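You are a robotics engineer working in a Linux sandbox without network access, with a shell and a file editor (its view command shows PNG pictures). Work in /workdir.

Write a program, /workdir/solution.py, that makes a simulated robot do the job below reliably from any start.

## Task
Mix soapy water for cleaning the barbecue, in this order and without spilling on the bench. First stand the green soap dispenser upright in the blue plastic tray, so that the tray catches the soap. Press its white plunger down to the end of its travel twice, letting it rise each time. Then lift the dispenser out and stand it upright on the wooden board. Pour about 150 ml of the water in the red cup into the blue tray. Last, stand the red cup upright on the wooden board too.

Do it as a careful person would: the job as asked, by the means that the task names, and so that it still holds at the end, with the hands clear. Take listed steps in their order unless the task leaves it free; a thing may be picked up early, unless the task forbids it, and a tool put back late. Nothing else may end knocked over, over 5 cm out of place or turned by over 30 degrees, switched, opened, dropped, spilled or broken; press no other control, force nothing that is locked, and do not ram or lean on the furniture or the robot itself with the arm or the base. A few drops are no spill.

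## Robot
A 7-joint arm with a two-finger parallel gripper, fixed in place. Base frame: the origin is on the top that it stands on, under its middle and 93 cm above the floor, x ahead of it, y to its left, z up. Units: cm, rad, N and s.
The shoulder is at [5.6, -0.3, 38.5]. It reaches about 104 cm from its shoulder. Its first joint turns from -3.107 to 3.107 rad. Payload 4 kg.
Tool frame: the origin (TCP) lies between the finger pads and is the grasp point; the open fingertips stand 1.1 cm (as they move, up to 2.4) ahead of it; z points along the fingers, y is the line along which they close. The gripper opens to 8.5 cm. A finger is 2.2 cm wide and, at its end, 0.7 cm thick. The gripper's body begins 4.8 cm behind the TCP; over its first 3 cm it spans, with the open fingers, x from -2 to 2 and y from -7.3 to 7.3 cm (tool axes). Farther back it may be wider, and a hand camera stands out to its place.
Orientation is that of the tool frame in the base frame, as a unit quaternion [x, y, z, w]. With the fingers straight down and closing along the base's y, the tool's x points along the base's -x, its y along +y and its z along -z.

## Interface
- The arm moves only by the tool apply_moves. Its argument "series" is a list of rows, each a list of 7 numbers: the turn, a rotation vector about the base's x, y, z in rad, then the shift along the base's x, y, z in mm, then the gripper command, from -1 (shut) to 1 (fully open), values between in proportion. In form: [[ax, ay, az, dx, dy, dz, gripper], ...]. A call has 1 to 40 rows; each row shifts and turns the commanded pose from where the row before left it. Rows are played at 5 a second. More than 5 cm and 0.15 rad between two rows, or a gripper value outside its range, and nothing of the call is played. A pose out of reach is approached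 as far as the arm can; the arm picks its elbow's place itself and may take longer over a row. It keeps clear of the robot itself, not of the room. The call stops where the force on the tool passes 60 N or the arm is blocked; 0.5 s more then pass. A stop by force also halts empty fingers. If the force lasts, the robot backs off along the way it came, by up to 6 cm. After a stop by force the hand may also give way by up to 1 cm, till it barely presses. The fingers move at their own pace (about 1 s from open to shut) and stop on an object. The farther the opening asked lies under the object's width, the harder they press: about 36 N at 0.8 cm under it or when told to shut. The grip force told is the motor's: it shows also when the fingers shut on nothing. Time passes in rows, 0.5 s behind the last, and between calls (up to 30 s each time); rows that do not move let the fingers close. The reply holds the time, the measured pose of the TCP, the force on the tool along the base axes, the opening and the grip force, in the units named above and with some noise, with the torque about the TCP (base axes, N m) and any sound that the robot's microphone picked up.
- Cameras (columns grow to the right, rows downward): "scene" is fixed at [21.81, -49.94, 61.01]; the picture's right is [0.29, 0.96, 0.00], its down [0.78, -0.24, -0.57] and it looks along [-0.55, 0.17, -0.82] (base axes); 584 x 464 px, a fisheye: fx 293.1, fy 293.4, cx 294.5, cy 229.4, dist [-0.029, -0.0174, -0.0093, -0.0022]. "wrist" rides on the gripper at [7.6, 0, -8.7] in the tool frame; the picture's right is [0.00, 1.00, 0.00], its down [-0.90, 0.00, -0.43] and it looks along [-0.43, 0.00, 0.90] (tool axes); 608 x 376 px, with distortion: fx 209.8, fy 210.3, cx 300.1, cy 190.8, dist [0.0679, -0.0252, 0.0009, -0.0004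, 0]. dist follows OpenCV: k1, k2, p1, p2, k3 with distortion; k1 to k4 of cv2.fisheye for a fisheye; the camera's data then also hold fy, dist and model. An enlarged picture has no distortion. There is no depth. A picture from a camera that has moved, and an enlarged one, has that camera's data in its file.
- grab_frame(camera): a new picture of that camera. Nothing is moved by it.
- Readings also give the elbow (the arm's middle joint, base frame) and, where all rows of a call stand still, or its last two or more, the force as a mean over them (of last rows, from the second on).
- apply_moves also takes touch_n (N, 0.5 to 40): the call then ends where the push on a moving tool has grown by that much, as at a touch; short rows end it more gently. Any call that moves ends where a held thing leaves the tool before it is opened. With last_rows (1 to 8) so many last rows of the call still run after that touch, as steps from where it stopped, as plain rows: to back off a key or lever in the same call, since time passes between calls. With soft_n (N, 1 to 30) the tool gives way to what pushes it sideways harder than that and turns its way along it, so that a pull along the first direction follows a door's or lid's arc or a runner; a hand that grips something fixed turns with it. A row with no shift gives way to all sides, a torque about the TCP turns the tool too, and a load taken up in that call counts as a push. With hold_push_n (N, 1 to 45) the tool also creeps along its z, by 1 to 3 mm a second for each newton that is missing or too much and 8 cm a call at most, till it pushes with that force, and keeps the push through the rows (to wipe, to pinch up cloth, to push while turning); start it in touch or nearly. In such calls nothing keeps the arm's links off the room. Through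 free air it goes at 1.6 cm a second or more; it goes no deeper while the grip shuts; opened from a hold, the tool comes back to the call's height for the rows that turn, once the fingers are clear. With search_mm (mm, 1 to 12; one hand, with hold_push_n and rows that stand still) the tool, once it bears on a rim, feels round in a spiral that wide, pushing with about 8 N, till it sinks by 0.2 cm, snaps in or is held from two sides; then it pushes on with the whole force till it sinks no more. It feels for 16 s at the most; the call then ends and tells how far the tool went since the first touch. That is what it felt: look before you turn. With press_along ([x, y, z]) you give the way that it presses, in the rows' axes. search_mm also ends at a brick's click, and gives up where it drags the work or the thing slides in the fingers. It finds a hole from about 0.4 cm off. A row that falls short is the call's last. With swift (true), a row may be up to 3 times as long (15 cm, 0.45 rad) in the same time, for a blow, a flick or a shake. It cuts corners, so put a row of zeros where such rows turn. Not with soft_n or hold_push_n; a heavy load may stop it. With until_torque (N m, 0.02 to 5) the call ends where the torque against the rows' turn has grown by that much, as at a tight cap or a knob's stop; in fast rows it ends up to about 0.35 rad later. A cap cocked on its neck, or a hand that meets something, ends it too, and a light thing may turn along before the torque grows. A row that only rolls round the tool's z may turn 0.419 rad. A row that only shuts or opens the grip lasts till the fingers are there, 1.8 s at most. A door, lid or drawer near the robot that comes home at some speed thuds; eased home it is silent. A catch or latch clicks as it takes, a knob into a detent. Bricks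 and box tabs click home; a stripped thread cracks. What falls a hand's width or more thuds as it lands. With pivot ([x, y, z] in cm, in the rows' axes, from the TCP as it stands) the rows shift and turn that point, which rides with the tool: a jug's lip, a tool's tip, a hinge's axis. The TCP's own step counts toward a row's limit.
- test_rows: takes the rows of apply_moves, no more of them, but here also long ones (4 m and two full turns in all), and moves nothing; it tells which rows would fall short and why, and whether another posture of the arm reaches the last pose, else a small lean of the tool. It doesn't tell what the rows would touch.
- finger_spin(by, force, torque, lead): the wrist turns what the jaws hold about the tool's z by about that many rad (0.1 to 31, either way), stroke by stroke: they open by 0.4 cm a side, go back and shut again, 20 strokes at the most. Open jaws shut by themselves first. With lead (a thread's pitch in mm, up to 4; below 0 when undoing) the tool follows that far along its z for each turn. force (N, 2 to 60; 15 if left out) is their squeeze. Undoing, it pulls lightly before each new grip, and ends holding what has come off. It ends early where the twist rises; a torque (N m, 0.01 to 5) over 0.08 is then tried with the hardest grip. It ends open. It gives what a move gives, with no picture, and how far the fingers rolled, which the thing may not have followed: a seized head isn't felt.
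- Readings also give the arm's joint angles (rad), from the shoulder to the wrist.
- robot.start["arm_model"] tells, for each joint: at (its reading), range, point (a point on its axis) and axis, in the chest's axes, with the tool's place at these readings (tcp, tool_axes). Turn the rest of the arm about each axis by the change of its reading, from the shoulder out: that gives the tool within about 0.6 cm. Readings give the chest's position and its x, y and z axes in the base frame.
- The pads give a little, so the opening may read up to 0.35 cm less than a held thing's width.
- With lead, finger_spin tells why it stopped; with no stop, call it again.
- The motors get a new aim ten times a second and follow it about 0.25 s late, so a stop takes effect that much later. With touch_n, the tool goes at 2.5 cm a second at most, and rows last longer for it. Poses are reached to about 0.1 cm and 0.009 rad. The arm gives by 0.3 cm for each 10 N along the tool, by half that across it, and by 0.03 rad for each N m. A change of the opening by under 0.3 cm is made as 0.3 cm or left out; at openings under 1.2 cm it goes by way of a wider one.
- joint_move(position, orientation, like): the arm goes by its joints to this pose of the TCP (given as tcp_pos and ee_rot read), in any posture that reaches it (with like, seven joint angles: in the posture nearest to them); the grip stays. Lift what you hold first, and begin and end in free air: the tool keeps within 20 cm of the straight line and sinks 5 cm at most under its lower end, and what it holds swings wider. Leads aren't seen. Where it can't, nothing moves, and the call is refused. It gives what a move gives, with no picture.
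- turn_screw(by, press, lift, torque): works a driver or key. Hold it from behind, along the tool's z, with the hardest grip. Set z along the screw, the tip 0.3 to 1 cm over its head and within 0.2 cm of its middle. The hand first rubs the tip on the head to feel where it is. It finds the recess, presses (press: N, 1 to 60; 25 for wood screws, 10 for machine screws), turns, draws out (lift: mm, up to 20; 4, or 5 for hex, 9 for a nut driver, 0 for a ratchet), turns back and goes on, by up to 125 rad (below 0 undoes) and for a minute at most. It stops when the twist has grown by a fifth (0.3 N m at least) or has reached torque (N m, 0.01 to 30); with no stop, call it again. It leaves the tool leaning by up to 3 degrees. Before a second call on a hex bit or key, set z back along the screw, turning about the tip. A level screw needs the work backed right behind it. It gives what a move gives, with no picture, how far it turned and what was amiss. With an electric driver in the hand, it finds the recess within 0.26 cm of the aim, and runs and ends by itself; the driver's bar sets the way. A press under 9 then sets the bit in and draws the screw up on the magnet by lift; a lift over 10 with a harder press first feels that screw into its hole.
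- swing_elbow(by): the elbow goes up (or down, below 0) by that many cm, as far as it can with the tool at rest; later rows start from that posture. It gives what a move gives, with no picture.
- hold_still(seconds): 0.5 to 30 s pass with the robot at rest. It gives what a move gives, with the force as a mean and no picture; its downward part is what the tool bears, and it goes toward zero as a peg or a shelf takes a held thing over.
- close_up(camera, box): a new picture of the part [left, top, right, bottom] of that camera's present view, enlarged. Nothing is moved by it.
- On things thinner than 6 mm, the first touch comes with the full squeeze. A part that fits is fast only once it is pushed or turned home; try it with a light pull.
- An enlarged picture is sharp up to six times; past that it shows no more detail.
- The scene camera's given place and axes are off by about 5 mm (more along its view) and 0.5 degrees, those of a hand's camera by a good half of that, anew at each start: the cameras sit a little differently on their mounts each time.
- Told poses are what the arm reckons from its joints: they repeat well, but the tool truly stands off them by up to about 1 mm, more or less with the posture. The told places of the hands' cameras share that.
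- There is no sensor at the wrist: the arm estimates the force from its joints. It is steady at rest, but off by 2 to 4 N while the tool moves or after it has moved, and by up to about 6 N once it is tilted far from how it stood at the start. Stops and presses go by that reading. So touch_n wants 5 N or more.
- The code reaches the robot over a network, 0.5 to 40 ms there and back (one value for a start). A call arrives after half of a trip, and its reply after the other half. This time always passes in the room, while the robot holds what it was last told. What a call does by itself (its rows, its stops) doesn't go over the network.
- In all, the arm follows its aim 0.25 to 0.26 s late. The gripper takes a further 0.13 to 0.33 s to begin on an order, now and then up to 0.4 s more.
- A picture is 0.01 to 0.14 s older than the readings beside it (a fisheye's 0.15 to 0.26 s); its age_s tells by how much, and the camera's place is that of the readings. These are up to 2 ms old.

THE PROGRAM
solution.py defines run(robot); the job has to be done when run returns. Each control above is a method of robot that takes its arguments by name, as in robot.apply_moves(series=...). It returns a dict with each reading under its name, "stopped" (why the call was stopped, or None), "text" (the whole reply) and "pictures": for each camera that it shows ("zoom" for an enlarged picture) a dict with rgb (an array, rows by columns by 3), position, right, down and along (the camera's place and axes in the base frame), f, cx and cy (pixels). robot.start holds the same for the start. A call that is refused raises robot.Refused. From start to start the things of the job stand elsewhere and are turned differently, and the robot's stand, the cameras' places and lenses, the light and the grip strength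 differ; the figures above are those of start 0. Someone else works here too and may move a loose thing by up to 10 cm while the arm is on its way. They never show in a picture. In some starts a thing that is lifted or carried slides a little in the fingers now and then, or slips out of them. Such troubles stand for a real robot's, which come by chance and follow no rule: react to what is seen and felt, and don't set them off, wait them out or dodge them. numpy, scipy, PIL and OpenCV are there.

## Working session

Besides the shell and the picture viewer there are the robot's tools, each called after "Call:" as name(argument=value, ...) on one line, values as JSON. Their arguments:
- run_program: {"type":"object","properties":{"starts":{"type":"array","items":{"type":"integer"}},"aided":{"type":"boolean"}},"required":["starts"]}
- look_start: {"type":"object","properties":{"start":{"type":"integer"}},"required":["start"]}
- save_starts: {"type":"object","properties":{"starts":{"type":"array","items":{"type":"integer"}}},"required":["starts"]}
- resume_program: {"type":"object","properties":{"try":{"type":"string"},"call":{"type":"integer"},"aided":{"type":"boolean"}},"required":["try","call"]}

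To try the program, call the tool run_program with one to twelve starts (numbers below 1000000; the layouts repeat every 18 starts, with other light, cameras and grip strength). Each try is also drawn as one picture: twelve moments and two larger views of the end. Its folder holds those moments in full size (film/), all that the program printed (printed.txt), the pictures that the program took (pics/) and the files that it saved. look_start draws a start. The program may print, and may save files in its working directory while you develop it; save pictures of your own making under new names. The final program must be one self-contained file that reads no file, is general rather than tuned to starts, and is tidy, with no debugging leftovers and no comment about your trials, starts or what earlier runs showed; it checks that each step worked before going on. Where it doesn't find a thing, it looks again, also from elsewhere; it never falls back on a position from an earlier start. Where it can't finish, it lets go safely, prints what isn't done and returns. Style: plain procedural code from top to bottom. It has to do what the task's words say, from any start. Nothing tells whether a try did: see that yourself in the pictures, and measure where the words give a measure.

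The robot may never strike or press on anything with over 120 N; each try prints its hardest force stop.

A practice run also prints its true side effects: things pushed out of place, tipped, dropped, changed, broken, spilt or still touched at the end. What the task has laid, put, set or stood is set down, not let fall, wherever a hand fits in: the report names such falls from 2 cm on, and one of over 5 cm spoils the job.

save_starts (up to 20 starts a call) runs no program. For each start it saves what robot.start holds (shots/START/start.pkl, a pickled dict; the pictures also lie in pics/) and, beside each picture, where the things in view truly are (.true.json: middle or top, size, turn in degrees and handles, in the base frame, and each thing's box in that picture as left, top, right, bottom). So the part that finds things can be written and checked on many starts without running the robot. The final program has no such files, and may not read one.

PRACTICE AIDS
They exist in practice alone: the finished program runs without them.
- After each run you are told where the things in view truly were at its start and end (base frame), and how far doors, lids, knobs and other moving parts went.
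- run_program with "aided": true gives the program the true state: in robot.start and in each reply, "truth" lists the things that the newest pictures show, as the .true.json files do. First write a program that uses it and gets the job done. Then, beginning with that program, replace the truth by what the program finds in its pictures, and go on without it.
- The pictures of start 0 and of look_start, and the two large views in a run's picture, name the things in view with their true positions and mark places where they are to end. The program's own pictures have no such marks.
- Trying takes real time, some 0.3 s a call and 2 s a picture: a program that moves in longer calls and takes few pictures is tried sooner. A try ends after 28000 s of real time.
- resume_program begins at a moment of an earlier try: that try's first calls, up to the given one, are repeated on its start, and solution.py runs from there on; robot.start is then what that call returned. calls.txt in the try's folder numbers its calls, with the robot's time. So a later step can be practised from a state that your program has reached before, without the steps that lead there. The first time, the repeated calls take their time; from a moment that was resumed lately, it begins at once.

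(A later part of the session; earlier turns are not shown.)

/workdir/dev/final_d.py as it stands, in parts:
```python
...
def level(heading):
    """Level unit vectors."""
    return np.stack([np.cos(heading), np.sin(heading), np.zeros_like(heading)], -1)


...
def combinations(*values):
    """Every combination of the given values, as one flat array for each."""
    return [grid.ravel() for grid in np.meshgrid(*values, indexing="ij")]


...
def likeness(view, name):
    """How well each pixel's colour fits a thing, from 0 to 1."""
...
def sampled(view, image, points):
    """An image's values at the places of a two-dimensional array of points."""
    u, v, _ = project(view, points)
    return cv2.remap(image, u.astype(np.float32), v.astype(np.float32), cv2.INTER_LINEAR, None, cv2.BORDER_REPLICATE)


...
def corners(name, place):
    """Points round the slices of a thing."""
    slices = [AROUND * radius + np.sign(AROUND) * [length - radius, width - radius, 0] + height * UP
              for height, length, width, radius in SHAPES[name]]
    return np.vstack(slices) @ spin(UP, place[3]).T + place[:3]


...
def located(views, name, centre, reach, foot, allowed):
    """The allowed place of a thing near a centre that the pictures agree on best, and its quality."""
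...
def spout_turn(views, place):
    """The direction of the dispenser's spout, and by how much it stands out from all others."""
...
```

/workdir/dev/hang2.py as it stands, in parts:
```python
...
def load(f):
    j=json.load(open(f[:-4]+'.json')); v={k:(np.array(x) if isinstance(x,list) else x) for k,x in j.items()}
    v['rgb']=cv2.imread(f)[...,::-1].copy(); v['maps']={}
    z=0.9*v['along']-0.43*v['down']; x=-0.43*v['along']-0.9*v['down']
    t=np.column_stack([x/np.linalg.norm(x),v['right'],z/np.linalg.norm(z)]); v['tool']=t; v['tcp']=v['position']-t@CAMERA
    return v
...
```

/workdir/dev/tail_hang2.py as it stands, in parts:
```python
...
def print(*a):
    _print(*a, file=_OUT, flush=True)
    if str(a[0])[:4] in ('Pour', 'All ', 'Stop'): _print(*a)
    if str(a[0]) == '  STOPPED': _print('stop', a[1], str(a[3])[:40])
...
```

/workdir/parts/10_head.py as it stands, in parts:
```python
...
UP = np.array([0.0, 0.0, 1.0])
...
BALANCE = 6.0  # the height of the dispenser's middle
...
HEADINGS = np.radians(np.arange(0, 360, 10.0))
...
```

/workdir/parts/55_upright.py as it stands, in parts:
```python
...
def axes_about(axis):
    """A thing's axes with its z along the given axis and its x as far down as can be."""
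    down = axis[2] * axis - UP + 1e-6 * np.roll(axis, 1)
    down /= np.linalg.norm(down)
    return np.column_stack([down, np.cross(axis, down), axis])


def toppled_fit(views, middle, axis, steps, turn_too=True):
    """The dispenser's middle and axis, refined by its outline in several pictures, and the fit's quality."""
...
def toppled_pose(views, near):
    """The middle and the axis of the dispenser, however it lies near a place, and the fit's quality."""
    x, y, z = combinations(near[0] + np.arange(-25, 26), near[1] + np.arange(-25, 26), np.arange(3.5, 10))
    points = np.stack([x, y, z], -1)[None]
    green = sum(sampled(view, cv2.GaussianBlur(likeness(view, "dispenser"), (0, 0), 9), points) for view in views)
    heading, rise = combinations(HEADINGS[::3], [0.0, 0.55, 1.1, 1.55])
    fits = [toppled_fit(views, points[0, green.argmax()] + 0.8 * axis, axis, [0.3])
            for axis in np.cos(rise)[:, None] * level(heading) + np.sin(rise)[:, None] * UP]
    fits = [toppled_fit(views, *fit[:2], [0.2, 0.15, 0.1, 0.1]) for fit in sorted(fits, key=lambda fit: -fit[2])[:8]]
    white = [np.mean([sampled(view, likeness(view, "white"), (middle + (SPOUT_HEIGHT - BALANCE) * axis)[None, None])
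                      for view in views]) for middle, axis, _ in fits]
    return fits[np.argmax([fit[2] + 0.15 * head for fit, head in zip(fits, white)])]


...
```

```bash
cd /workdir && cat parts/40_move.py parts/90_run.py; cat dev/top3.py; cat dev/tail_hang2.py; cat dev/tail.py
```

```text
# ---------------------------------------------------------------- moving

def noted(job, reply):
    job.update(q=np.array(reply["joint angles"]), tcp=np.array(reply["tcp_pos"]), width=reply["width"],
               tool=Rotation.from_quat(reply["ee_rot"]).as_matrix(), force=np.array(reply["wrist_force"]))
    return reply


def slipped_out(job):
    return job["held"] is not None and job["width"] < LEAST_WIDTH[job["held"]["name"]]


def play(job, tcp, tool, **options):
    """Move through poses, one a row.  Returns why the arm stopped, or None."""
    turns = Rotation.from_matrix([job["tool"], *np.broadcast_to(tool, (len(tcp), 3, 3))])
    shifts = 10 * np.diff(np.vstack([job["tcp"], tcp]), axis=0)
    rows = np.column_stack([(turns[1:] * turns[:-1].inv()).as_rotvec(), shifts, np.full(len(tcp), job["grip"])])
    for first in range(0, len(rows), 40):
        stopped = noted(job, job["robot"].apply_moves(series=rows[first:first + 40].tolist(), **options))["stopped"]
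        if stopped:
            return stopped
    return None


def glide(job, tcp, tool, step=2.0, **options):
    """Move straight to a pose, by `step` cm a row at most."""
    turn = Rotation.from_matrix(tool @ job["tool"].T).as_rotvec()
    rows = int(max(np.linalg.norm(tcp - job["tcp"]) / step, np.linalg.norm(turn) / 0.08)) + 1
    shares = np.arange(1, rows + 1)[:, None] / rows
    tools = Rotation.from_rotvec(shares * turn).as_matrix() @ job["tool"]
    return play(job, job["tcp"] + shares * (tcp - job["tcp"]), tools, **options)


def squeeze(name):
    """The gripper command that holds a thing firmly."""
    return 2 * (LEAST_WIDTH[name] - 0.3) / 8.5 - 1


def set_grip(job, command):
    job["grip"] = command
    noted(job, job["robot"].apply_moves(series=[[0, 0, 0, 0, 0, 0, command]] * 4))


def wait(job, seconds):
    noted(job, job["robot"].hold_still(seconds=seconds))


def run_path(job, path):
    """Follow a joint-space path in short joint moves.  Returns whether the arm kept to it."""
    _, _, tcp, tool = chain(job["arm"], path)
    most_turn, most_shift = (0.3, 9.0) if job["held"] else (0.45, np.inf)
    for i, q in enumerate(path[1:], 1):
        if (i + 1 < len(path) and np.abs(path[i + 1] - job["q"]).max() < most_turn
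                and np.linalg.norm(tcp[i + 1] - job["tcp"]) < most_shift):
            continue
        turn = Rotation.from_matrix(tool[i]).as_quat().tolist()
        try:
            reply = noted(job, job["robot"].joint_move(position=tcp[i].tolist(), orientation=turn, like=q.tolist()))
        except job["robot"].Refused:
            return False
        if reply["stopped"] or np.abs(job["q"] - q).max() > 0.35 or slipped_out(job):
            return False
    return True


def travel(job, ways):
    """Go to the first pose of the cheapest way that has a clear path.  Returns that way, or None."""
    cost, first = ways["cost"], ways["q"]
    for _ in range(10):
        if not len(cost) or slipped_out(job):
            break
        near = np.argsort(cost + (0.6 if job["held"] else 0.3) * np.linalg.norm(first - job["q"], axis=1))[:150]
        _, faults, direct = judged_paths(job, first[near], np.zeros((3, 8)))
        rating, found = cost[near] + direct - faults + np.minimum(faults, 1.5 + 0.01 * faults), []
        while len(found) < 4 and not any(fault < 1.0 for _, fault, _, _ in found):
            best = near[rating.argmin()]
            path, fault = route(job, first[best])
            found.append((ways["cost"][best] + fault, fault, best, path))
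            penalty = 1.5 * ramp(np.abs(first - first[best]).max(1), 1.5, 0.2)
            cost, rating = cost + penalty, rating + penalty[near]
        _, fault, best, path = min(found, key=lambda option: option[0])
        if fault < BLOCKED and run_path(job, path):
            return {key: values[best] for key, values in ways.items()}
    return None


def arm_line(arm, q):
    """Points along the arm, from the shoulder by the elbow and the wrist to the TCP."""
    points, _, tcp, _ = chain(arm, q)
    shares = ramp(np.abs(np.linspace(0, 3, 49)[:, None] - np.arange(4)), 1, 0)
    return shares @ np.append(points[..., 1::2, :], tcp[..., None, :], -2)


def duck(job):
    """If the arm stands close to the nets, take it clear of them through the room right below it, which is free."""
    now = arm_line(job["arm"], job["q"])
    if bench_axes(job, now)[2].min() > 5:
        return
    mean, spread = job["q"], 0.3
    for _ in range(8):
        goals = job["dice"].normal(mean, spread, (300, 7))
        paths = job["q"] + np.linspace(0, 1, 13)[:, None] * (goals[:, None] - job["q"])
        lines = arm_line(job["arm"], paths)
        intrusion = np.maximum(5 - bench_axes(job, lines)[2], 0)
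        offsets = np.maximum(lines[intrusion > 0][:, None] - now, [-np.inf, -np.inf, 0])
        intrusion[intrusion > 0] = np.minimum(intrusion[intrusion > 0], np.linalg.norm(offsets, axis=-1).min(1))
        cost = 3 * intrusion.max((1, 2)) + crowding(job, goals).sum(-1) + 5 * ramp(lines[:, -1, -1, 2], 32, 22)
        order = np.argsort(cost + awkwardness(goals) + np.linalg.norm(goals - job["q"], axis=1))
        mean, spread = goals[order[:20]].mean(0), 0.4 * spread + 0.6 * goals[order[:20]].std(0)
    run_path(job, paths[order[0]])


# ---------------------------------------------------------------- looking

def picture(job, camera="wrist"):
    return as_view(job, job["robot"].grab_frame(camera=camera)["pictures"][camera], camera == "wrist")


def on_free_bench(job, name, place):
    """Whether a place lies on the bench and is not that of another standing thing."""
    others = [other for key, other in job["things"].items() if key in ("cup", "bottle", "dispenser") and key != name]
    clear = name in ("tray", "board") or all(np.linalg.norm(other[:2] - place[:2]) > 5.5 for other in others)
    return clear and outside(*local(job["things"]["bench"], place[:3])[:2], 85, 25.5, 0) < 0


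def support_at(job, place):
    """What a thing at this place stands on."""
    for name in ("tray", "board"):
        if outside(*local(job["things"][name], place[:3])[:2], *SHAPES[name][0][1:]) < 0:
            return name
    return "bench"


def found_near(job, view, name, old):
    """A thing's place in one picture, at or near an old place; the fit's quality and the share of the outline seen."""
    place, quality, share = fitted(view, name, old)
    if quality < SEEN[name] + 0.15:
        other, other_quality = located([view], name, old, 13, old[2], lambda p: on_free_bench(job, name, p))
        if other_quality > max(quality + 0.08, SEEN[name] + 0.05):
            return fitted(view, name, other)
    return place, quality, share


def update_things(job, view, wanted):
    """Note what one picture shows of the wanted thing, and of others that have clearly been moved.

    Returns how far the wanted thing is from its last known place, or None if it is not seen.
    """
    shift = None
    for name in SEEN:
        old = job["things"].get(name)
        if old is None or np.linalg.norm(view["position"] - old[:3]) > 90:
            continue
        place, quality, share = found_near(job, view, name, old)
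        if name in GRIP_WIDTH and place[2] != SUPPORTS[support_at(job, place)][0]:
            place = np.array([*place[:2], SUPPORTS[support_at(job, place)][0], place[3]])
            place, quality, share = fitted(view, name, place)
        moved = np.linalg.norm(place[:2] - old[:2])
        if name == wanted and quality >= SEEN[name] and share > 0.2:
            job["things"][name], shift = place, moved
        elif moved > 3 and quality >= 0.55 and share > 0.5:
            job["things"][name] = place
        if name == "dispenser":
            job["things"][name][3] = old[3]
        if name == "cup":
            blank_cup(view, job["things"][name])
    return shift


def look_at_load(job):
    """Note how far the held thing has slid in the fingers.  Returns the height of its foot."""
    held, job["view"] = job["held"], picture(job)
    foot, axes = job["tcp"] + job["tool"] @ held["foot"], job["tool"] @ held["axes"]
    fits = [held_foot(job["view"], held["name"], foot - slide * axes[:, 2], axes) for slide in (0.0, 2.2)]
    if held["name"] == "dispenser" and steepness(held["dip"]):  # the plunger may hide the shoulder
        fits.append(foot_by_plunger(job["view"], foot, axes))
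    foot, _ = max(fits + [(foot, 0.28)], key=lambda fit: fit[1])
    held["foot"] = (foot - job["tcp"]) @ job["tool"]
    return foot[2]


def settled_look(job, name):
    """Look until a thing is seen at rest.  Returns how far it is from where it was thought to be, or None."""
    before = job["things"][name].copy()
    for _ in range(6):
        job["view"] = picture(job)
        moved = update_things(job, job["view"], name)
        if moved is None:
            return None
        if moved < 0.5:
            return np.linalg.norm(job["things"][name][:2] - before[:2])
        wait(job, 0.6)
    return None


def go_and_see(job, target, distances, avoid=()):
    """Take the hand camera to a place from which it sees a point, away from the given camera places."""
    heading, dip, distance = combinations(HEADINGS, np.radians([35, 50, 65, 80]), distances)
    tool = facing(heading, dip)
    sight = tool @ (CAMERA_ALONG - 0.22 * CAMERA_DOWN)
    camera = target - distance[:, None] * sight
    line = target + np.linspace(0.1, 1, 10)[:, None, None] * (camera - target)
    extra = 1.5 * ramp(-sight[:, 2], 0.95, 0.5) + 0.02 * distance
    for x, y, _, length, width, radius, height in STAND:
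        hidden = (outside(line[..., 0] - x, line[..., 1] - y, length, width, radius) < 1) & (line[..., 2] < height)
        extra = extra + 3 * hidden.any(0)
    for place in avoid:
        extra = extra + 3 * ramp(np.linalg.norm(camera - place, axis=1), 25, 8)
    return travel(job, stances(job, (camera - tool @ CAMERA)[:, None], tool[:, None], extra)) is not None


def glimpse(job, name, later):
    """On the way to later poses, stop where the camera sees a thing past the load, and look at it."""
    look_at_load(job)
    place, view = job["things"][name], job["view"]
    height, length, width, _ = SHAPES[name][-1]
    rim = place[:3] + height * UP + np.clip(1.4 * AROUND, -1, 1) * [length, width, 0] @ spin(UP, place[3]).T
    heading, bearing, distance = combinations(HEADINGS, [-1.1, -0.75, 0.75, 1.1], [19.0, 26.0, 34.0])
    tcp = place[:3] + 14.0 * UP - distance[:, None] * level(heading + bearing)
    tool = facing(heading, job["held"]["dip"])
    share = in_sight(view, view["tcp"] + (rim - tcp[:, None]) @ tool @ view["tool"].T).mean(1)
    extra = unsafe_to_carry(job, tcp) + 0.02 * distance + 2 * ramp(share, 0.8, 0.5) + 10 * ramp(share, 0.5, 0.2)
    for _ in range(3):
        if travel(job, chained(stances(job, tcp[:, None], tool[:, None], extra), later)) is None:
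            return False
        if settled_look(job, name) is not None:
            return True
        extra = extra + 3 * ramp(np.linalg.norm(tcp - job["tcp"], axis=1), 15, 5)
    return False


def scene_shift(job, name, view):
    """How far the scene camera shows the tray or the board from where it showed it last, or None if it can't tell."""
    before = job["scene"].get(name)
    place, quality, share = found_near(job, view, name, job["things"][name] if before is None else before)
    if quality < SEEN[name] + 0.08 or share < 0.2:
        return None
    job["scene"][name] = place
    if before is None:
        return None
    shift = np.linalg.norm(place[:2] - before[:2])
    if shift > 3:
        job["things"][name] = place.copy()
    return shift


def survey(job, views):
    """Look along the bench with the hand camera, from above whatever stands on it, and find the things."""
    things = job["things"]
    things["bench"] = things["unknown"] = guesses(views, "bench", np.zeros(2), 76, 0.0, 1)[0]
    duck(job)
    along, across, _ = local(things["bench"], job["arm"]["point"][0])
    first, last = np.clip([along - 90, along + 90], -66, 66)
    stops = [(s, -0.7 * across * ramp(abs(s - along), 30, 15), 0)
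             for s in np.linspace(first, last, int(np.ceil((last - first) / 33)) + 1)]
    hand_at = local(things["bench"], job["tcp"])[0]
    if abs(hand_at - stops[-1][0]) < abs(hand_at - stops[0][0]):
        stops.reverse()
    for repeat in range(2):
        for stop in stops[::-1] if repeat else stops:
            target = things["bench"][:3] + spin(UP, things["bench"][3]) @ stop
            if go_and_see(job, target, [48.0, 56.0], [view["position"] for view in views[2:]] if repeat else []):
                views.append(picture(job))
                things["bench"] = things["unknown"] = guesses(views, "bench", things["bench"], 30, 0.0, 1)[0]
        find_things(job, views)
        missing = [name for name in ("tray", "board", "dispenser", "cup") if name not in things]
        if not missing:
            del things["unknown"]
            job["camera_shift"] = np.median([camera_shift(view) for view in views[1:]], axis=0)
            for name in ("tray", "board"):
                scene_shift(job, name, views[0])
            return
    raise RuntimeError("did not find the " + " and the ".join(missing))


def find_things(job, views):
    """Note the places of all things that the pictures show on the bench."""
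    things = job["things"]
    for name in SEEN:
        things.pop(name, None)
    for name in SEEN:
        place, quality = located(views, name, things["bench"], 84, 0.0, lambda p: on_free_bench(job, name, p))
        if quality >= SEEN[name]:
            things[name] = place
            for view in views if name == "cup" else []:
                blank_cup(view, place)
    if "dispenser" in things:
        things["dispenser"][3], _ = spout_turn(views, things["dispenser"])


def inspect(job, name):
    """Go and look at a thing, from elsewhere if it is not seen.  Returns whether it is seen standing.

    For the dispenser, the direction of its spout is read too.
    """
    tried, views = [], []
    for _ in range(4):
        target = job["things"][name][:3] + 0.7 * SHAPES[name][-1][0] * UP
        if not go_and_see(job, target, [34.0, 42.0], tried):
            break
        tried.append(job["tcp"] + job["tool"] @ CAMERA)
        moved = settled_look(job, name)
        if moved is None:
            continue
        if name != "dispenser":
            return True
        views = [job["view"]] + (views if moved < 1.5 else [])
        job["things"][name][3], clarity = spout_turn(views, job["things"][name])
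        if clarity > 0.3:
            return True
    return False


# ---------------------------------------------------------------- the job

def run(robot):
    job = {"robot": robot, "arm": arm_model(robot.start), "things": {}, "scene": {}, "held": None, "grip": OPEN,
           "misses": [], "camera_shift": np.zeros(3), "dice": np.random.default_rng(0)}
    noted(job, robot.start)
    pictures = robot.start["pictures"]
    to_do = ["stand the dispenser in the tray", "press its plunger twice", "stand the dispenser on the board",
< truncated 46 characters >stand the cup on the board"]
    try:
        survey(job, [as_view(job, pictures["scene"], False), as_view(job, pictures["wrist"], True)])
        stand(job, "dispenser", "tray")
        to_do.pop(0)
        pump(job)
        to_do.pop(0)
        stand(job, "dispenser", "board")
        to_do.pop(0)
        pour(job)
        to_do.pop(0)
        stand(job, "cup", "board")
        to_do = ["leave the dispenser standing on the board"]
        if not stands_on(job, "dispenser", "board"):
            stand(job, "dispenser", "board")
        print("All steps are done.")
    except (RuntimeError, robot.Refused) as trouble:
        put_down(job)
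        print(f"Stopped: {trouble}. Not done: {'; '.join(to_do)}.")
import sys,glob,pickle,time,numpy as np
exec(''.join(open(f).read() for f in sorted(glob.glob('/workdir/parts/*.py'))))
np.set_printoptions(precision=2,suppress=True)
bad=0;E=[];t0=time.time();S=pickle.load(open('dev/top.pkl','rb'))
for run,n,views,c,p,tilt in S:
    views=[dict(v,maps={}) for v in views]
    r=toppled_pose(views,c*[1,1,0]+[4,-3,0]); m,a,q=r[:3]
    ta=(p-c)/np.linalg.norm(p-c); ang=np.degrees(np.arccos(np.clip(a@ta,-1,1))); e=np.linalg.norm(m+0.6*a-c)
    ok=ang<15 and e<1.3; bad+=not ok; E.append((tilt>20,ok,e,q))
    s=''
    if 'spout_roll' in globals() and tilt>20 and ok:
        ax=axes_about(a); roll=spout_roll(views,m,a); sp=ax@level(roll)
        s='spout z %.2f true %.2f'%(sp[2],(p[2]-c[2]-9.9*np.cos(np.radians(tilt)))/1.25)
    if not ok or s and len(sys.argv)>1: print(run,n,'tilt',tilt,'ang %.0f err %.1f q %.2f'%(ang,e,q),s)
E=np.array(E,float)
for k in(1,0): x=E[E[:,0]==k]; print('lying' if k else 'upright',len(x),'ok',x[:,1].sum(),'err',np.median(x[:,2]).round(2),'minq ok',x[x[:,1]>0,3].min().round(2))
print('%.1fs each'%((time.time()-t0)/len(S)))


# ======== development logging ========
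import pickle as _pickle, time as _time, traceback as _tb
np.set_printoptions(linewidth=200, suppress=True, precision=2)
_OUT = open('debug.txt', 'w'); _print = print
def print(*a):
    _print(*a, file=_OUT, flush=True)
    if str(a[0])[:4] in ('Pour', 'All ', 'Stop'): _print(*a)
    if str(a[0]) == '  STOPPED': _print('stop', a[1], str(a[3])[:40])
_LOG = []; _VIEWS = []; _TRUTH = {}; _JOB = {}
_NAMES = {'board': 'wooden board', 'tray': 'blue plastic tray', 'dispenser': 'dish soap dispenser', 'cup': 'plastic cup', 'bottle': 'washing-up liquid'}
class _Proxy:
    def __init__(s, r):
        s._r = r; s.start = r.start; s.Refused = r.Refused; s.n = 0; s.clock = 0
        for t in r.start.get('truth', []): _TRUTH[t['name']] = t
    def __getattr__(s, name):
        f = getattr(s._r, name)
        def call(**k):
            s.n += 1
            try: r = f(**k)
            except s._r.Refused as e:
                print('  REFUSED', s.n, name, str(e)[:300]); raise
            for t in r.get('truth', []) or []: _TRUTH[t['name']] = t
            s.clock = r.get('clock', s.clock)
            _LOG.append((s.n, name, k, {a: b for a, b in r.items() if a != 'pictures'}))
            if r.get('stopped') and 'as much as was asked' not in r['text']: print('  STOPPED', s.n, name, r['stopped'], r['text'][:300].replace('\n', ' | '))
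            if name == 'joint_move':
                d = np.abs(np.array(r['joint angles']) - k['like']).max()
                if d > 0.25: print('  off plan', s.n, np.array(k['like']), r['joint angles'])
            return r
        return call
def _tag(): return '[%3d %5.1fs]' % (_JOB['job']['robot'].n, _JOB['job']['robot'].clock)
def _err(name, p):
    t = _TRUTH.get(_NAMES.get(name))
    if t is None: return '%s@(%.1f,%.1f)' % (name[:4], p[0], p[1])
    s = '%s(%.2f,%.2f' % (name[:4], p[0] - t['centre'][0], p[1] - t['centre'][1])
    if name in ('tray', 'board'): s += ',%.0f' % np.degrees(wrapped(2 * (p[3] - np.radians(t['yaw']))) / 2)
    if name == 'dispenser': s += ',%.0f' % np.degrees(wrapped(p[3] - np.radians(t['yaw'] - 90)))
    return s + ')'
def _wrap(name, after):
    if name not in globals(): return
    f = globals()[name]
    def g(*a, **k):
        if isinstance(a[0], dict) and 'robot' in a[0]: _JOB['job'] = a[0]
        t = _time.process_time(); r = f(*a, **k); after(r, _time.process_time() - t, *a, **k); return r
    globals()[name] = g
def _keep(r, t, job, *a, **k):
    _VIEWS.append({'view': {a: b for a, b in r.items() if a != 'maps'}, 'truth': dict(_TRUTH), 'n': job['robot'].n, 'q': job['q'], 'width': job['width'],
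                   'things': {a: b.copy() for a, b in job['things'].items()}, 'held': _pickle.loads(_pickle.dumps(job['held'])), 'shift': job['camera_shift']})
_wrap('as_view', _keep)
_wrap('find_things', lambda r, t, job, *a: print(_tag(), 'find', ' '.join(_err(n, p) for n, p in job['things'].items()), '%.1fs' % t))
def _looked(r, t, job, view, wanted):
    old = _VIEWS[-1]['things']; _VIEWS[-1]['wanted'] = wanted
    moved = ' '.join('MOVED ' + _err(n, p) for n, p in job['things'].items() if n != wanted and n in old and np.abs(p - old[n]).max() > 0.01)
    if wanted is None:
        if moved: print(_tag(), 'scene look', moved)
        return
    q = fitted(view, wanted, job['things'][wanted])
    print(_tag(), 'look', _err(wanted, job['things'][wanted]), 'q%.2f s%.2f' % q[1:], 'UNSEEN' if r is None else 'm%.1f' % r, moved)
_wrap('update_things', _looked)
def _short(r):
    if isinstance(r, dict): return {k: round(float(v), 2) for k, v in r.items() if np.ndim(v) == 0 and not isinstance(v, (str, dict))}
    return r
for _n in ('duck', 'lift', 'take', 'carry', 'glimpse', 'lower', 'stands_on', 'stroke', 'close_in', 'pour', 'pump', 'travel', 'stand', 'let_go'):
    _wrap(_n, lambda r, t, job, *a, _n=_n, **k: print(_tag(), _n, [x for x in a if isinstance(x, str)], '->', _short(r), 'tcp', job['tcp'], 'w', job['width'], 'q', job['q'], '%.1fs' % t))
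_wrap('route', lambda r, t, job, goal: r[1] > 0.8 and print(_tag(), 'route', goal, 'cost %.2f %.1fs' % (r[1], t)))
_wrap('stances', lambda r, t, *a, **k: (t > 1.5 or r['cost'].min(initial=50) > 5) and print(_tag(), 'stances n=%d best %.2f %.1fs' % (len(r['cost']), r['cost'].min(initial=50), t)))
_wrap('spout_turn', lambda r, t, *a: print('      spout %.0f clarity %.2f' % (np.degrees(r[0]), r[1])))
_wrap('water_in_cup', lambda r, t, job, way: print(_tag(), 'water', r[0] and round(r[0]), 'lean %.0f' % np.degrees(r[1]), 'true tilt', _TRUTH.get('plastic cup', {}).get('tilt')))
def _load(r, t, job):
    h = job['held']; T = _TRUTH.get(_NAMES[h['name']])
    print(_tag(), 'load grip %.1f foot z %.1f' % (-h['foot'] @ h['axes'][:, 2], r), *(('true %.1f tilt' % T['foot_top_z'][0], T['tilt']) if T else ()))
_wrap('look_at_load', _load)
_wrap('tip', lambda r, t, job, way, tilt: print(_tag(), 'tip %.1f' % np.degrees(tilt)))
_wrap('scene_shift', lambda r, t, job, name, view: print(_tag(), 'scene', name, r if r is None else '%.1f' % r))
def _lying(r, t, *a, **k):
    T, P = _TRUTH.get('dish soap dispenser'), _TRUTH.get('dish soap pump')
    print('   toppled', r[0], r[1], 'q%.2f %.1fs' % (r[2], t), *(('true', T['centre'], T['tilt'], 'pump', P and P['centre']) if T else ()))
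_wrap('toppled_pose', _lying)
_wrap('set_upright', lambda r, t, job: print(_tag(), 'set_upright', r))

_MODE=['']
_sc=spout_cost
def spout_cost(turn,dip):
    if _N[0]: return _sc(turn,dip)
    if _MODE[0]=='spout': return _sc(turn,dip)+30*ramp(np.abs(np.abs(wrapped(turn))-1.8),0.2,0.6)
    return _sc(turn,dip)+20*(dip>0.4)
_sv=survey
def survey(job,views):
    _MODE[0]=_MODE[0] or ('palm' if job['robot'].start['truth'] and _TRUTH.get('dish soap dispenser',{'centre':[0]})['centre'][0]>55 else 'spout')
    _print(_MODE[0],end=' '); _sv(job,views)
_carry=carry; _N=[0]
def _truth(tag):
    job=_JOB['job']; picture(job); T=_TRUTH['dish soap dispenser']
    _print(tag,'tcp %.1f'%job['tcp'][2],'tilt',T['tilt'],'foot',T['foot_top_z'][0],end='; ')
def carry(job,support,next_ways):
    _N[0]+=1
    if _N[0]>1: _truth('regripped'); put_down(job); raise KeyboardInterrupt
    held=job['held']; tool=job['tool']; d=held['dip']; h=level(np.arctan2(tool[1,2],tool[0,2]))
    _print('dip %.0f turn %.0f'%(np.degrees(d),np.degrees(wrapped(held['turn']))),end='; ')
    lower(job,(job['tcp']+tool@held['foot'])*[1,1,0],tool); set_grip(job,OPEN)
    if _MODE[0]=='spout':
        glide(job,job['tcp']+1.0*h+4*UP,tool,0.5); glide(job,np.append(job['tcp'][:2],15.3),tool,0.3); _truth('caught')
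    else:
        glide(job,np.append(job['tcp'][:2],15.7-1.6*np.cos(d)-4*np.sin(d)),tool,0.6)
        glide(job,job['tcp']+(0.8+4.5*np.cos(d)-2.2*np.sin(d))*h,tool,0.25)
        glide(job,job['tcp']+1.0*UP,tool,0.25); _truth('caught')
    job['width']=6.6; let_go(job,8.0); wait(job,1.0); _truth('after')
_bw=bench_ways
def bench_ways(job):
    if _N[0]==1: _truth('HANGS')
    return _bw(job)
_su=set_upright
def set_upright(job):
    if _TRUTH['dish soap dispenser']['foot_top_z'][0]>1: raise KeyboardInterrupt
    _su(job)
_run = run
def run(robot):
    try: _run(_Proxy(robot))
    except KeyboardInterrupt: pass
    except Exception: print(_tb.format_exc()); _print(_tb.format_exc()[-300:])
    _pickle.dump({'log': _LOG, 'views': _VIEWS, 'arm_model': robot.start['arm_model'], 'chest position': robot.start['chest position']}, open('log.pkl', 'wb'))


# ======== development logging ========
import pickle as _pickle, time as _time, traceback as _tb
np.set_printoptions(linewidth=200, suppress=True, precision=2)
_OUT = open('debug.txt', 'w'); _print = print
def print(*a):
    _print(*a, file=_OUT, flush=True)
    if str(a[0])[:4] in ('Pour', 'All ', 'Stop'): _print(*a)
    if str(a[0]) == '  STOPPED': _print('stop', a[1], str(a[3])[:40])
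_LOG = []; _VIEWS = []; _TRUTH = {}; _JOB = {}
_NAMES = {'board': 'wooden board', 'tray': 'blue plastic tray', 'dispenser': 'dish soap dispenser', 'cup': 'plastic cup', 'bottle': 'washing-up liquid'}
class _Proxy:
    def __init__(s, r):
        s._r = r; s.start = r.start; s.Refused = r.Refused; s.n = 0; s.clock = 0
        for t in r.start.get('truth', []): _TRUTH[t['name']] = t
    def __getattr__(s, name):
        f = getattr(s._r, name)
        def call(**k):
            s.n += 1
            try: r = f(**k)
            except s._r.Refused as e:
                print('  REFUSED', s.n, name, str(e)[:300]); raise
            for t in r.get('truth', []) or []: _TRUTH[t['name']] = t
            s.clock = r.get('clock', s.clock)
            _LOG.append((s.n, name, k, {a: b for a, b in r.items() if a != 'pictures'}))
            if r.get('stopped') and 'as much as was asked' not in r['text']: print('  STOPPED', s.n, name, r['stopped'], r['text'][:300].replace('\n', ' | '))
            if name == 'joint_move':
                d = np.abs(np.array(r['joint angles']) - k['like']).max()
                if d > 0.25: print('  off plan', s.n, np.array(k['like']), r['joint angles'])
            return r
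        return call
def _tag(): return '[%3d %5.1fs]' % (_JOB['job']['robot'].n, _JOB['job']['robot'].clock)
def _err(name, p):
    t = _TRUTH.get(_NAMES.get(name))
    if t is None: return '%s@(%.1f,%.1f)' % (name[:4], p[0], p[1])
    s = '%s(%.2f,%.2f' % (name[:4], p[0] - t['centre'][0], p[1] - t['centre'][1])
    if name in ('tray', 'board'): s += ',%.0f' % np.degrees(wrapped(2 * (p[3] - np.radians(t['yaw']))) / 2)
    if name == 'dispenser': s += ',%.0f' % np.degrees(wrapped(p[3] - np.radians(t['yaw'] - 90)))
    return s + ')'
def _wrap(name, after):
    if name not in globals(): return
    f = globals()[name]
    def g(*a, **k):
        if isinstance(a[0], dict) and 'robot' in a[0]: _JOB['job'] = a[0]
        t = _time.process_time(); r = f(*a, **k); after(r, _time.process_time() - t, *a, **k); return r
    globals()[name] = g
def _keep(r, t, job, *a, **k):
    _VIEWS.append({'view': {a: b for a, b in r.items() if a != 'maps'}, 'truth': dict(_TRUTH), 'n': job['robot'].n, 'q': job['q'], 'width': job['width'],
                   'things': {a: b.copy() for a, b in job['things'].items()}, 'held': _pickle.loads(_pickle.dumps(job['held'])), 'shift': job['camera_shift']})
_wrap('as_view', _keep)
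_wrap('find_things', lambda r, t, job, *a: print(_tag(), 'find', ' '.join(_err(n, p) for n, p in job['things'].items()), '%.1fs' % t))
def _looked(r, t, job, view, wanted):
    old = _VIEWS[-1]['things']; _VIEWS[-1]['wanted'] = wanted
    moved = ' '.join('MOVED ' + _err(n, p) for n, p in job['things'].items() if n != wanted and n in old and np.abs(p - old[n]).max() > 0.01)
    if wanted is None:
        if moved: print(_tag(), 'scene look', moved)
        return
    q = fitted(view, wanted, job['things'][wanted])
    print(_tag(), 'look', _err(wanted, job['things'][wanted]), 'q%.2f s%.2f' % q[1:], 'UNSEEN' if r is None else 'm%.1f' % r, moved)
_wrap('update_things', _looked)
def _short(r):
    if isinstance(r, dict): return {k: round(float(v), 2) for k, v in r.items() if np.ndim(v) == 0 and not isinstance(v, (str, dict))}
    return r
for _n in ('duck', 'lift', 'take', 'carry', 'glimpse', 'lower', 'stands_on', 'stroke', 'close_in', 'pour', 'pump', 'travel', 'stand', 'let_go'):
    _wrap(_n, lambda r, t, job, *a, _n=_n, **k: print(_tag(), _n, [x for x in a if isinstance(x, str)], '->', _short(r), 'tcp', job['tcp'], 'w', job['width'], 'q', job['q'], '%.1fs' % t))
_wrap('route', lambda r, t, job, goal: r[1] > 0.8 and print(_tag(), 'route', goal, 'cost %.2f %.1fs' % (r[1], t)))
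_wrap('stances', lambda r, t, *a, **k: (t > 1.5 or r['cost'].min(initial=50) > 5) and print(_tag(), 'stances n=%d best %.2f %.1fs' % (len(r['cost']), r['cost'].min(initial=50), t)))
_wrap('spout_turn', lambda r, t, *a: print('      spout %.0f clarity %.2f' % (np.degrees(r[0]), r[1])))
_wrap('water_in_cup', lambda r, t, job, way: print(_tag(), 'water', r[0] and round(r[0]), 'lean %.0f' % np.degrees(r[1]), 'true tilt', _TRUTH.get('plastic cup', {}).get('tilt')))
def _load(r, t, job):
    h = job['held']; T = _TRUTH.get(_NAMES[h['name']])
    print(_tag(), 'load grip %.1f foot z %.1f' % (-h['foot'] @ h['axes'][:, 2], r), *(('true %.1f tilt' % T['foot_top_z'][0], T['tilt']) if T else ()))
_wrap('look_at_load', _load)
_wrap('tip', lambda r, t, job, way, tilt: print(_tag(), 'tip %.1f' % np.degrees(tilt)))
_wrap('scene_shift', lambda r, t, job, name, view: print(_tag(), 'scene', name, r if r is None else '%.1f' % r))
def _lying(r, t, *a, **k):
    T, P = _TRUTH.get('dish soap dispenser'), _TRUTH.get('dish soap pump')
    print('   toppled', r[0], r[1], 'q%.2f %.1fs' % (r[2], t), *(('true', T['centre'], T['tilt'], 'pump', P and P['centre']) if T else ()))
_wrap('toppled_pose', _lying)
_wrap('set_upright', lambda r, t, job: print(_tag(), 'set_upright', r))
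#EXTRA
_run = run
def run(robot):
    try: _run(_Proxy(robot))
    except Exception: print(_tb.format_exc()); _print(_tb.format_exc()[-300:])
    _pickle.dump({'log': _LOG, 'views': _VIEWS, 'arm_model': robot.start['arm_model'], 'chest position': robot.start['chest position']}, open('log.pkl', 'wb'))
```

```bash
cd /workdir && cp dev/final_d.py solution.py && OMP_NUM_THREADS=1 python dev/top3.py; sed -n 100,273p parts/20_kin.py
```

```text
028_start17 64 tilt 90 ang 170 err 1.2 q 0.46 
053_start561 68 tilt 90 ang 3 err 1.3 q 0.44 
053_start568 103 tilt 90 ang 37 err 0.8 q 0.40 
053_start568 144 tilt 90 ang 8 err 1.7 q 0.60 
053_start568 169 tilt 90 ang 41 err 1.5 q 0.43 
053_start574 83 tilt 90 ang 46 err 1.3 q 0.36 
053_start574 151 tilt 90 ang 17 err 1.6 q 0.48 
lying 23 ok 16.0 err 0.37 minq ok 0.61
upright 23 ok 23.0 err 0.43 minq ok 0.37
2.8s each


def kept_upright(arm, q, up, height):
    """The nearest joint angles at which the tool-frame vector `up` points up and the TCP is at a height."""
    for _ in range(5):
        points, axes, tcp, tool = chain(arm, q)
        effects = np.append(axes[..., :2], np.cross(axes, tcp[..., None, :] - points)[..., 2:] / 50, -1)
        miss = np.append(np.cross(tool @ up, UP)[..., :2], (height - tcp[..., 2:]) / 50, -1)
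        q = q + np.clip(least_motion(effects, miss), -0.5, 0.5)
    return q


def shoulder_torque(arm, q, name):
    """The torque on the shoulder from the weight of the arm and of a thing in the hand."""
    points, axes, tcp, _ = chain(arm, q)
    masses = ((18.2, points[..., 3, :]), (20.1, points[..., 5, :]), (10.5 + WEIGHTS[name], tcp))
    levers = sum(weight * (place - points[..., 1, :]) for weight, place in masses)
    return np.abs(np.cross(levers, axes[..., 1, :])[..., 2]) / 100


# ---------------------------------------------------------------- keeping clear

def arm_balls(job, q):
    """Centres and radii of balls round the upper arm (the first five), forearm, hand and load."""
    points, axes, tcp, tool = chain(job["arm"], q)
    shoulder, elbow, wrist = points[..., 1, :], points[..., 3, :], points[..., 5, :]
    links = [shoulder + s * (elbow - shoulder) for s in (0.35, 0.55, 0.75)]
    links += [elbow + s * axes[..., 3, :] for s in (-3.2, 3.2)]
    links += [elbow + s * (wrist - elbow) for s in (0.25, 0.5, 0.75)]
    links += [wrist + s * axes[..., 5, :] for s in (-2.6, 2.6)]
    hand, held = HAND, job["held"]
    if held:
        load = np.array(LOADS[held["name"]])
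        hand = np.vstack([HAND, np.column_stack([held["foot"] + load[:, :3] @ held["axes"].T, load[:, 3]])])
    centres = np.concatenate([np.stack(links, -2), tcp[..., None, :] + hand[:, :3] @ tool.swapaxes(-1, -2)], -2)
    return centres, np.concatenate([[5.0] * 5, [4.6] * 3, [4.4] * 2, hand[:, 3]])


def bench_axes(job, points):
    """How far points lie along the bench and outward from its middle line, away from the robot, and from the nets.

    The nets hang above the bench's outer edge; with the robot on the middle line, either edge may be that one.
    """
    along, across, z = np.moveaxis(local(job["things"]["bench"], points), -1, 0)
    robot_across = local(job["things"]["bench"], job["arm"]["point"][0])[1]
    outward = np.abs(across) if abs(robot_across) < 5 else -np.sign(robot_across) * across
    return along, outward, outside(outward - 22.5, z - 167, 4.5, 100, 2)


def crowding(job, q, handled=None):
    """Costs of how near the arm comes to each thing but the handled one, to its own stand and to the room."""
    centres, radii = arm_balls(dict(job, held=None) if handled else job, q)
    x, y, z = np.moveaxis(centres.astype(np.float32), -1, 0)
    radii = radii.astype(np.float32)
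    blocks = [(*(place[:2] + offset * level(place[3])[:2]), place[3], length, width, radius, place[2] + height)
              for name, place in job["things"].items() if name != handled
              for offset, length, width, radius, height in BLOCKS[name]]
    gaps = []
    for number, block in enumerate(STAND + blocks):
        bx, by, turn, length, width, radius, top = map(float, block)
        cos, sin = float(np.cos(turn)), float(np.sin(turn))
        side = outside((x - bx) * cos + (y - by) * sin, (y - by) * cos - (x - bx) * sin, length, width, radius)
        gap = outside(np.maximum(side, -20) + 20, np.maximum(z - top, -20) + 20, 20, 20, 0) - radii
        gaps.append(gap[..., 5 if number < 2 else 0:].min(-1))
    apart = np.linalg.norm(centres[..., :3, None, :] - centres[..., None, 10:, :], axis=-1)
    gaps.append((apart - radii[10:]).min((-1, -2)) - 5.5)
    # Furniture stands at the bench's ends and corners.
    along, outward, from_nets = bench_axes(job, centres)
    for room in (82.0 - np.abs(along), 93.0 - z, from_nets,
                 outside(np.hypot(np.abs(along) - 85, outward - 52), np.maximum(z, 0), 24, 30, 10)):
        gaps.append((room - radii).min(-1))
    gaps = np.stack(gaps, -1)
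    overhang = ramp((np.abs(outward) + radii).max(-1, keepdims=True), 28, 60)
    return np.append(ramp(gaps, 5, 0) ** 2 + BLOCKED * (gaps < 0) - 10 * np.minimum(gaps, 0), overhang, -1)


def strain(job, q, name):
    """Cost of bearing a thing so far out that the shoulder can hardly lift it."""
    over = shoulder_torque(job["arm"], q, name) - MOST_TORQUE
    return ramp(over, -3, 0) ** 2 + 8 * np.maximum(over, 0)


def awkwardness(q):
    """Cost of joints near their ends and of a swung elbow."""
    room = np.minimum(q - EASY_LOW, EASY_HIGH - q)
    return (ramp(room, 0.35, 0) ** 2 + BLOCKED * (room < 0)).sum(-1) + 0.3 * np.abs(q[..., 2])


def sorted_ways(ways, count):
    order = np.argsort(ways["cost"])[:min(count, np.sum(ways["cost"] < BLOCKED))]
    return {key: values[order] for key, values in ways.items()}


def stances(job, tcp, tool, extra, handled=None, **labels):
    """Ways to run tracks of poses (track, step, ...) by straight moves, the cheapest first.

    Each way has its cost, its joint angles at the first pose, and its track's poses and labels.
    """
    tool = np.broadcast_to(tool, tcp.shape[:2] + (3, 3))
    borne = job["held"]["name"] if job["held"] else handled
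    rough = postures(job["arm"], tcp[:, 0], tool[:, 0])
    usable = ((rough > EASY_LOW - 0.15) & (rough < EASY_HIGH + 0.15)).all(-1) & (extra < BLOCKED)[:, None]
    track, kind = np.nonzero(usable)
    first = q = rough[track, kind]
    cost = np.zeros(len(q))
    for step in range(tcp.shape[1]):
        before = q
        q, reached = follow(job["arm"], q, tcp[track, step], tool[track, step], 4 if step == 0 else 3)
        first, jump = (q, 0.0) if step == 0 else (first, np.abs(q - before).max(-1))
        cost = np.maximum(cost, awkwardness(q) + crowding(job, q, handled).sum(-1) + strain(job, q, borne)
                          + 2 * ramp(jump, 0.3, 0.6))
        keep = reached & (cost < BLOCKED) & (jump < 0.6)
        track, first, q, cost = track[keep], first[keep], q[keep], cost[keep]
    ways = {key: values[track] for key, values in dict(labels, tcp=tcp, tool=tool).items()}
    return sorted_ways(dict(ways, cost=cost + extra[track], q=first), 4000)


def chained(ways, later):
    """Ways made dearer by the cheapest later way with the same grip, and by the joints' motion to it."""
    ways = sorted_ways(ways, 1200)
    onward = later["cost"] + 0.6 * cdist(ways["q"], later["q"])
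    for key in {"dip", "turn"} & set(ways) & set(later):
        onward += BLOCKED * (ways[key][:, None] != later[key])
    return sorted_ways(dict(ways, cost=ways["cost"] + onward.min(1, initial=BLOCKED)), 1200)


def unsafe_to_carry(job, tcp):
    """Cost of holding a thing high, or elsewhere than over the free bench."""
    edge = outside(*np.moveaxis(local(job["things"]["bench"], tcp), -1, 0)[:2], *SHAPES["bench"][0][1:])
    plate = outside(tcp[..., 0] - STAND[0][0], tcp[..., 1] - STAND[0][1], *STAND[0][3:6])
    return 3 * ramp(edge, -7, 3) ** 2 + 2 * ramp(plate, 7, 0) ** 2 + 4 * ramp(tcp[..., 2], 13, 33)


def judged_paths(job, goals, bends):
    """Joint-space paths from the present posture to goals, their faults and their costs.

    `bends` holds waves for the seven joints and for the height of a load; an upright load stays upright.
    """
    arm, held, steps = job["arm"], job["held"], np.linspace(0, 1, 33)[:, None]
    waves = np.sin(np.pi * steps * [1, 2, 3]) @ bends
    paths = job["q"] + steps * (goals[:, None] - job["q"]) + waves[..., :7]
    if held and held["upright"]:
        rise = chain(arm, goals)[2][:, None, 2:] - job["tcp"][2]
        paths = kept_upright(arm, paths, held["axes"][:, 2], job["tcp"][2] + steps * rise + 12 * waves[..., 7:])
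    paths[:, 0], paths[:, -1] = job["q"], goals
    near = np.append(crowding(job, paths), strain(job, paths, held and held["name"])[..., None], -1)
    if held:
        _, _, tcp, tool = chain(arm, paths)
        leaning = BLOCKED * ramp(np.linalg.norm(tool @ held["axes"][:, 2] - UP, axis=-1), 0.06, 0.12)
        near = np.append(near, np.stack([unsafe_to_carry(job, tcp), leaning * held["upright"]], -1), -1)
    # Nearness that the path begins or ends with is no fault of the path, as long as it fades.
    near = np.maximum(near - near[:, :1] * ramp(steps, 0.5, 0.1) - near[:, -1:] * ramp(steps, 0.5, 0.9), 0).sum(-1)
    beyond = np.maximum(arm["range"][:, 0] + 0.04 - paths, paths - arm["range"][:, 1] + 0.04)[:, 2:]
    hops = np.linalg.norm(np.diff(paths, axis=1), axis=-1)
    faults = near.max(1) + 4 * near.mean(1) + (BLOCKED * (beyond > 0) + 50 * np.maximum(beyond, 0)).max((1, 2))
    faults += BLOCKED * ramp(hops.max(1), 0.4, 0.6)
    return paths, faults, faults + (0.6 if held else 0.3) * hops.sum(1)


def route(job, goal):
    """The best path to a goal that a search among bent paths finds, and its faults."""
    mean, spread = np.zeros((3, 8)), np.outer([0.45, 0.2, 0.1], np.ones(8))
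    best, best_faults, best_cost = None, np.inf, np.inf
    for attempt in range(14):
        bends = mean + spread * job["dice"].standard_normal((110, 3, 8)) if attempt else mean[None]
        paths, faults, cost = judged_paths(job, goal[None], bends)
        order = np.argsort(cost)
        if cost[order[0]] < best_cost:
            best, best_faults, best_cost = paths[order[0]], faults[order[0]], cost[order[0]]
        if best_faults < 0.3 and attempt not in (1, 2, 3):
            break
        if attempt:
            mean, spread = bends[order[:12]].mean(0), 0.5 * spread + 0.6 * bends[order[:12]].std(0)
    return best, best_faults
```

```bash
cd /workdir && cp parts/55_upright.py dev/upright_old.py && python - <<'E'
p='parts/55_upright.py'; s=open(p).read()
old=s[s.index('    heading, rise = combinations(HEADINGS[::3]'):s.index('    fits = [toppled_fit(views, *fit[:2], [0.2')]
new='''    middles = points[0, green.argmax()] + np.transpose(combinations(*[np.arange(-3.0, 3.1)] * 3))
    body, fits = 0.9 * (corners("dispenser", np.zeros(4))[::6] - BALANCE * UP), []
    for heading, rise in zip(*combinations(HEADINGS[::2], [0.0, 0.55, 1.1, 1.55])):
        axis = np.cos(rise) * level(heading) + np.sin(rise) * UP
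        points = middles[:, None] + body @ axes_about(axis).T
        green = sum(sampled(view, likeness(view, "dispenser"), points).mean(1) for view in views)
        fits.append(toppled_fit(views, middles[green.argmax()], axis, [0.2]))
'''
open(p,'w').write(s.replace(old,new))
E
OMP_NUM_THREADS=1 python dev/top3.py
```

```text
053_start561 20 tilt 0 ang 20 err 1.4 q 0.39 
lying 23 ok 23.0 err 0.33 minq ok 0.49
upright 23 ok 22.0 err 0.41 minq ok 0.38
3.5s each
```

```bash
cd /workdir && cat > dev/top4.py <<'E'
import sys,glob,pickle,time,numpy as np
exec(''.join(open(f).read() for f in sorted(glob.glob('/workdir/parts/*.py'))))
np.set_printoptions(precision=2,suppress=True)
S=pickle.load(open('dev/top.pkl','rb'))
for run,n,views,c,p,tilt in S:
    views=[dict(v,maps={}) for v in views]
    foot=max(c[2]-6.6,0) if tilt<20 else 0
    place,q=located(views,'dispenser',c+[0.5,0.5,0],4,foot,lambda p:True)
    print(run,n,'tilt',tilt,'foot %.1f'%foot,'q %.2f'%q,'clar %.2f'%(spout_turn(views,place)[1] if place is not None else 0))
E
OMP_NUM_THREADS=1 python dev/top4.py
```

```text
022_start10 208 tilt 90 foot 0.0 q 0.51 clar 0.20
022_start6 116 tilt 90 foot 0.0 q 0.49 clar 0.02
025_start10 121 tilt 90 foot 0.0 q 0.50 clar 0.03
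025_start16 62 tilt 90 foot 0.0 q 0.53 clar 0.01
025_start16 102 tilt 90 foot 0.0 q 0.48 clar 0.05
025_start17 72 tilt 90 foot 0.0 q 0.46 clar 0.06
028_start17 64 tilt 90 foot 0.0 q 0.36 clar 0.04
028_start8 91 tilt 90 foot 0.0 q 0.39 clar 0.17
028_start9 72 tilt 90 foot 0.0 q 0.41 clar 0.16
051_start546 130 tilt 83 foot 0.0 q 0.51 clar 0.20
051_start546 174 tilt 83 foot 0.0 q 0.57 clar 0.02
051_start546 202 tilt 83 foot 0.0 q 0.58 clar 0.08
051_start556 71 tilt 90 foot 0.0 q 0.48 clar 0.08
051_start556 98 tilt 90 foot 0.0 q 0.48 clar 0.10
053_start561 68 tilt 90 foot 0.0 q 0.30 clar 0.12
053_start568 77 tilt 90 foot 0.0 q 0.43 clar 0.02
053_start568 103 tilt 90 foot 0.0 q 0.35 clar 0.19
053_start568 144 tilt 90 foot 0.0 q 0.45 clar 0.01
053_start568 169 tilt 90 foot 0.0 q 0.40 clar 0.07
053_start574 83 tilt 90 foot 0.0 q 0.37 clar 0.13
053_start574 111 tilt 90 foot 0.0 q 0.35 clar 0.02
053_start574 151 tilt 90 foot 0.0 q 0.35 clar 0.26
053_start574 197 tilt 90 foot 0.0 q 0.58 clar 0.03
020_start5 14 tilt 0 foot 0.0 q 0.82 clar 0.97
021_start16 7 tilt 0 foot 0.0 q 0.59 clar 0.87
025_start10 78 tilt 0 foot 0.0 q 0.77 clar 1.25
025_start14 74 tilt 0 foot 0.0 q 0.73 clar 1.00
025_start16 147 tilt 0 foot 0.0 q 0.77 clar 1.05
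025_start17 138 tilt 0 foot 0.0 q 0.68 clar 1.11
025_start4 53 tilt 0 foot 0.0 q 0.83 clar 0.83
025_start4 136 tilt 0 foot 0.0 q 0.76 clar 0.52
025_start8 57 tilt 0 foot 0.0 q 0.75 clar 1.12
027_start0 106 tilt 0 foot 0.4 q 0.75 clar 1.35
027_start2 47 tilt 0 foot 0.0 q 0.79 clar 1.35
027_start5 51 tilt 0 foot 0.0 q 0.75 clar 1.12
028_start10 110 tilt 0 foot 0.4 q 0.78 clar 0.81
028_start16 77 tilt 0 foot 0.0 q 0.82 clar 1.34
028_start17 153 tilt 0 foot 0.0 q 0.85 clar 1.21
028_start4 53 tilt 0 foot 0.0 q 0.83 clar 0.86
028_start8 42 tilt 0 foot 0.0 q 0.86 clar 1.04
051_start556 146 tilt 0 foot 0.0 q 0.67 clar 0.80
052_start549 120 tilt 0 foot 0.0 q 0.71 clar 1.19
052_start556 57 tilt 0 foot 0.0 q 0.66 clar 0.79
053_start561 20 tilt 0 foot 0.0 q 0.64 clar 0.79
053_start570 70 tilt 0 foot 0.0 q 0.68 clar 0.93
053_start573 74 tilt 0 foot 0.0 q 0.71 clar 1.11
```

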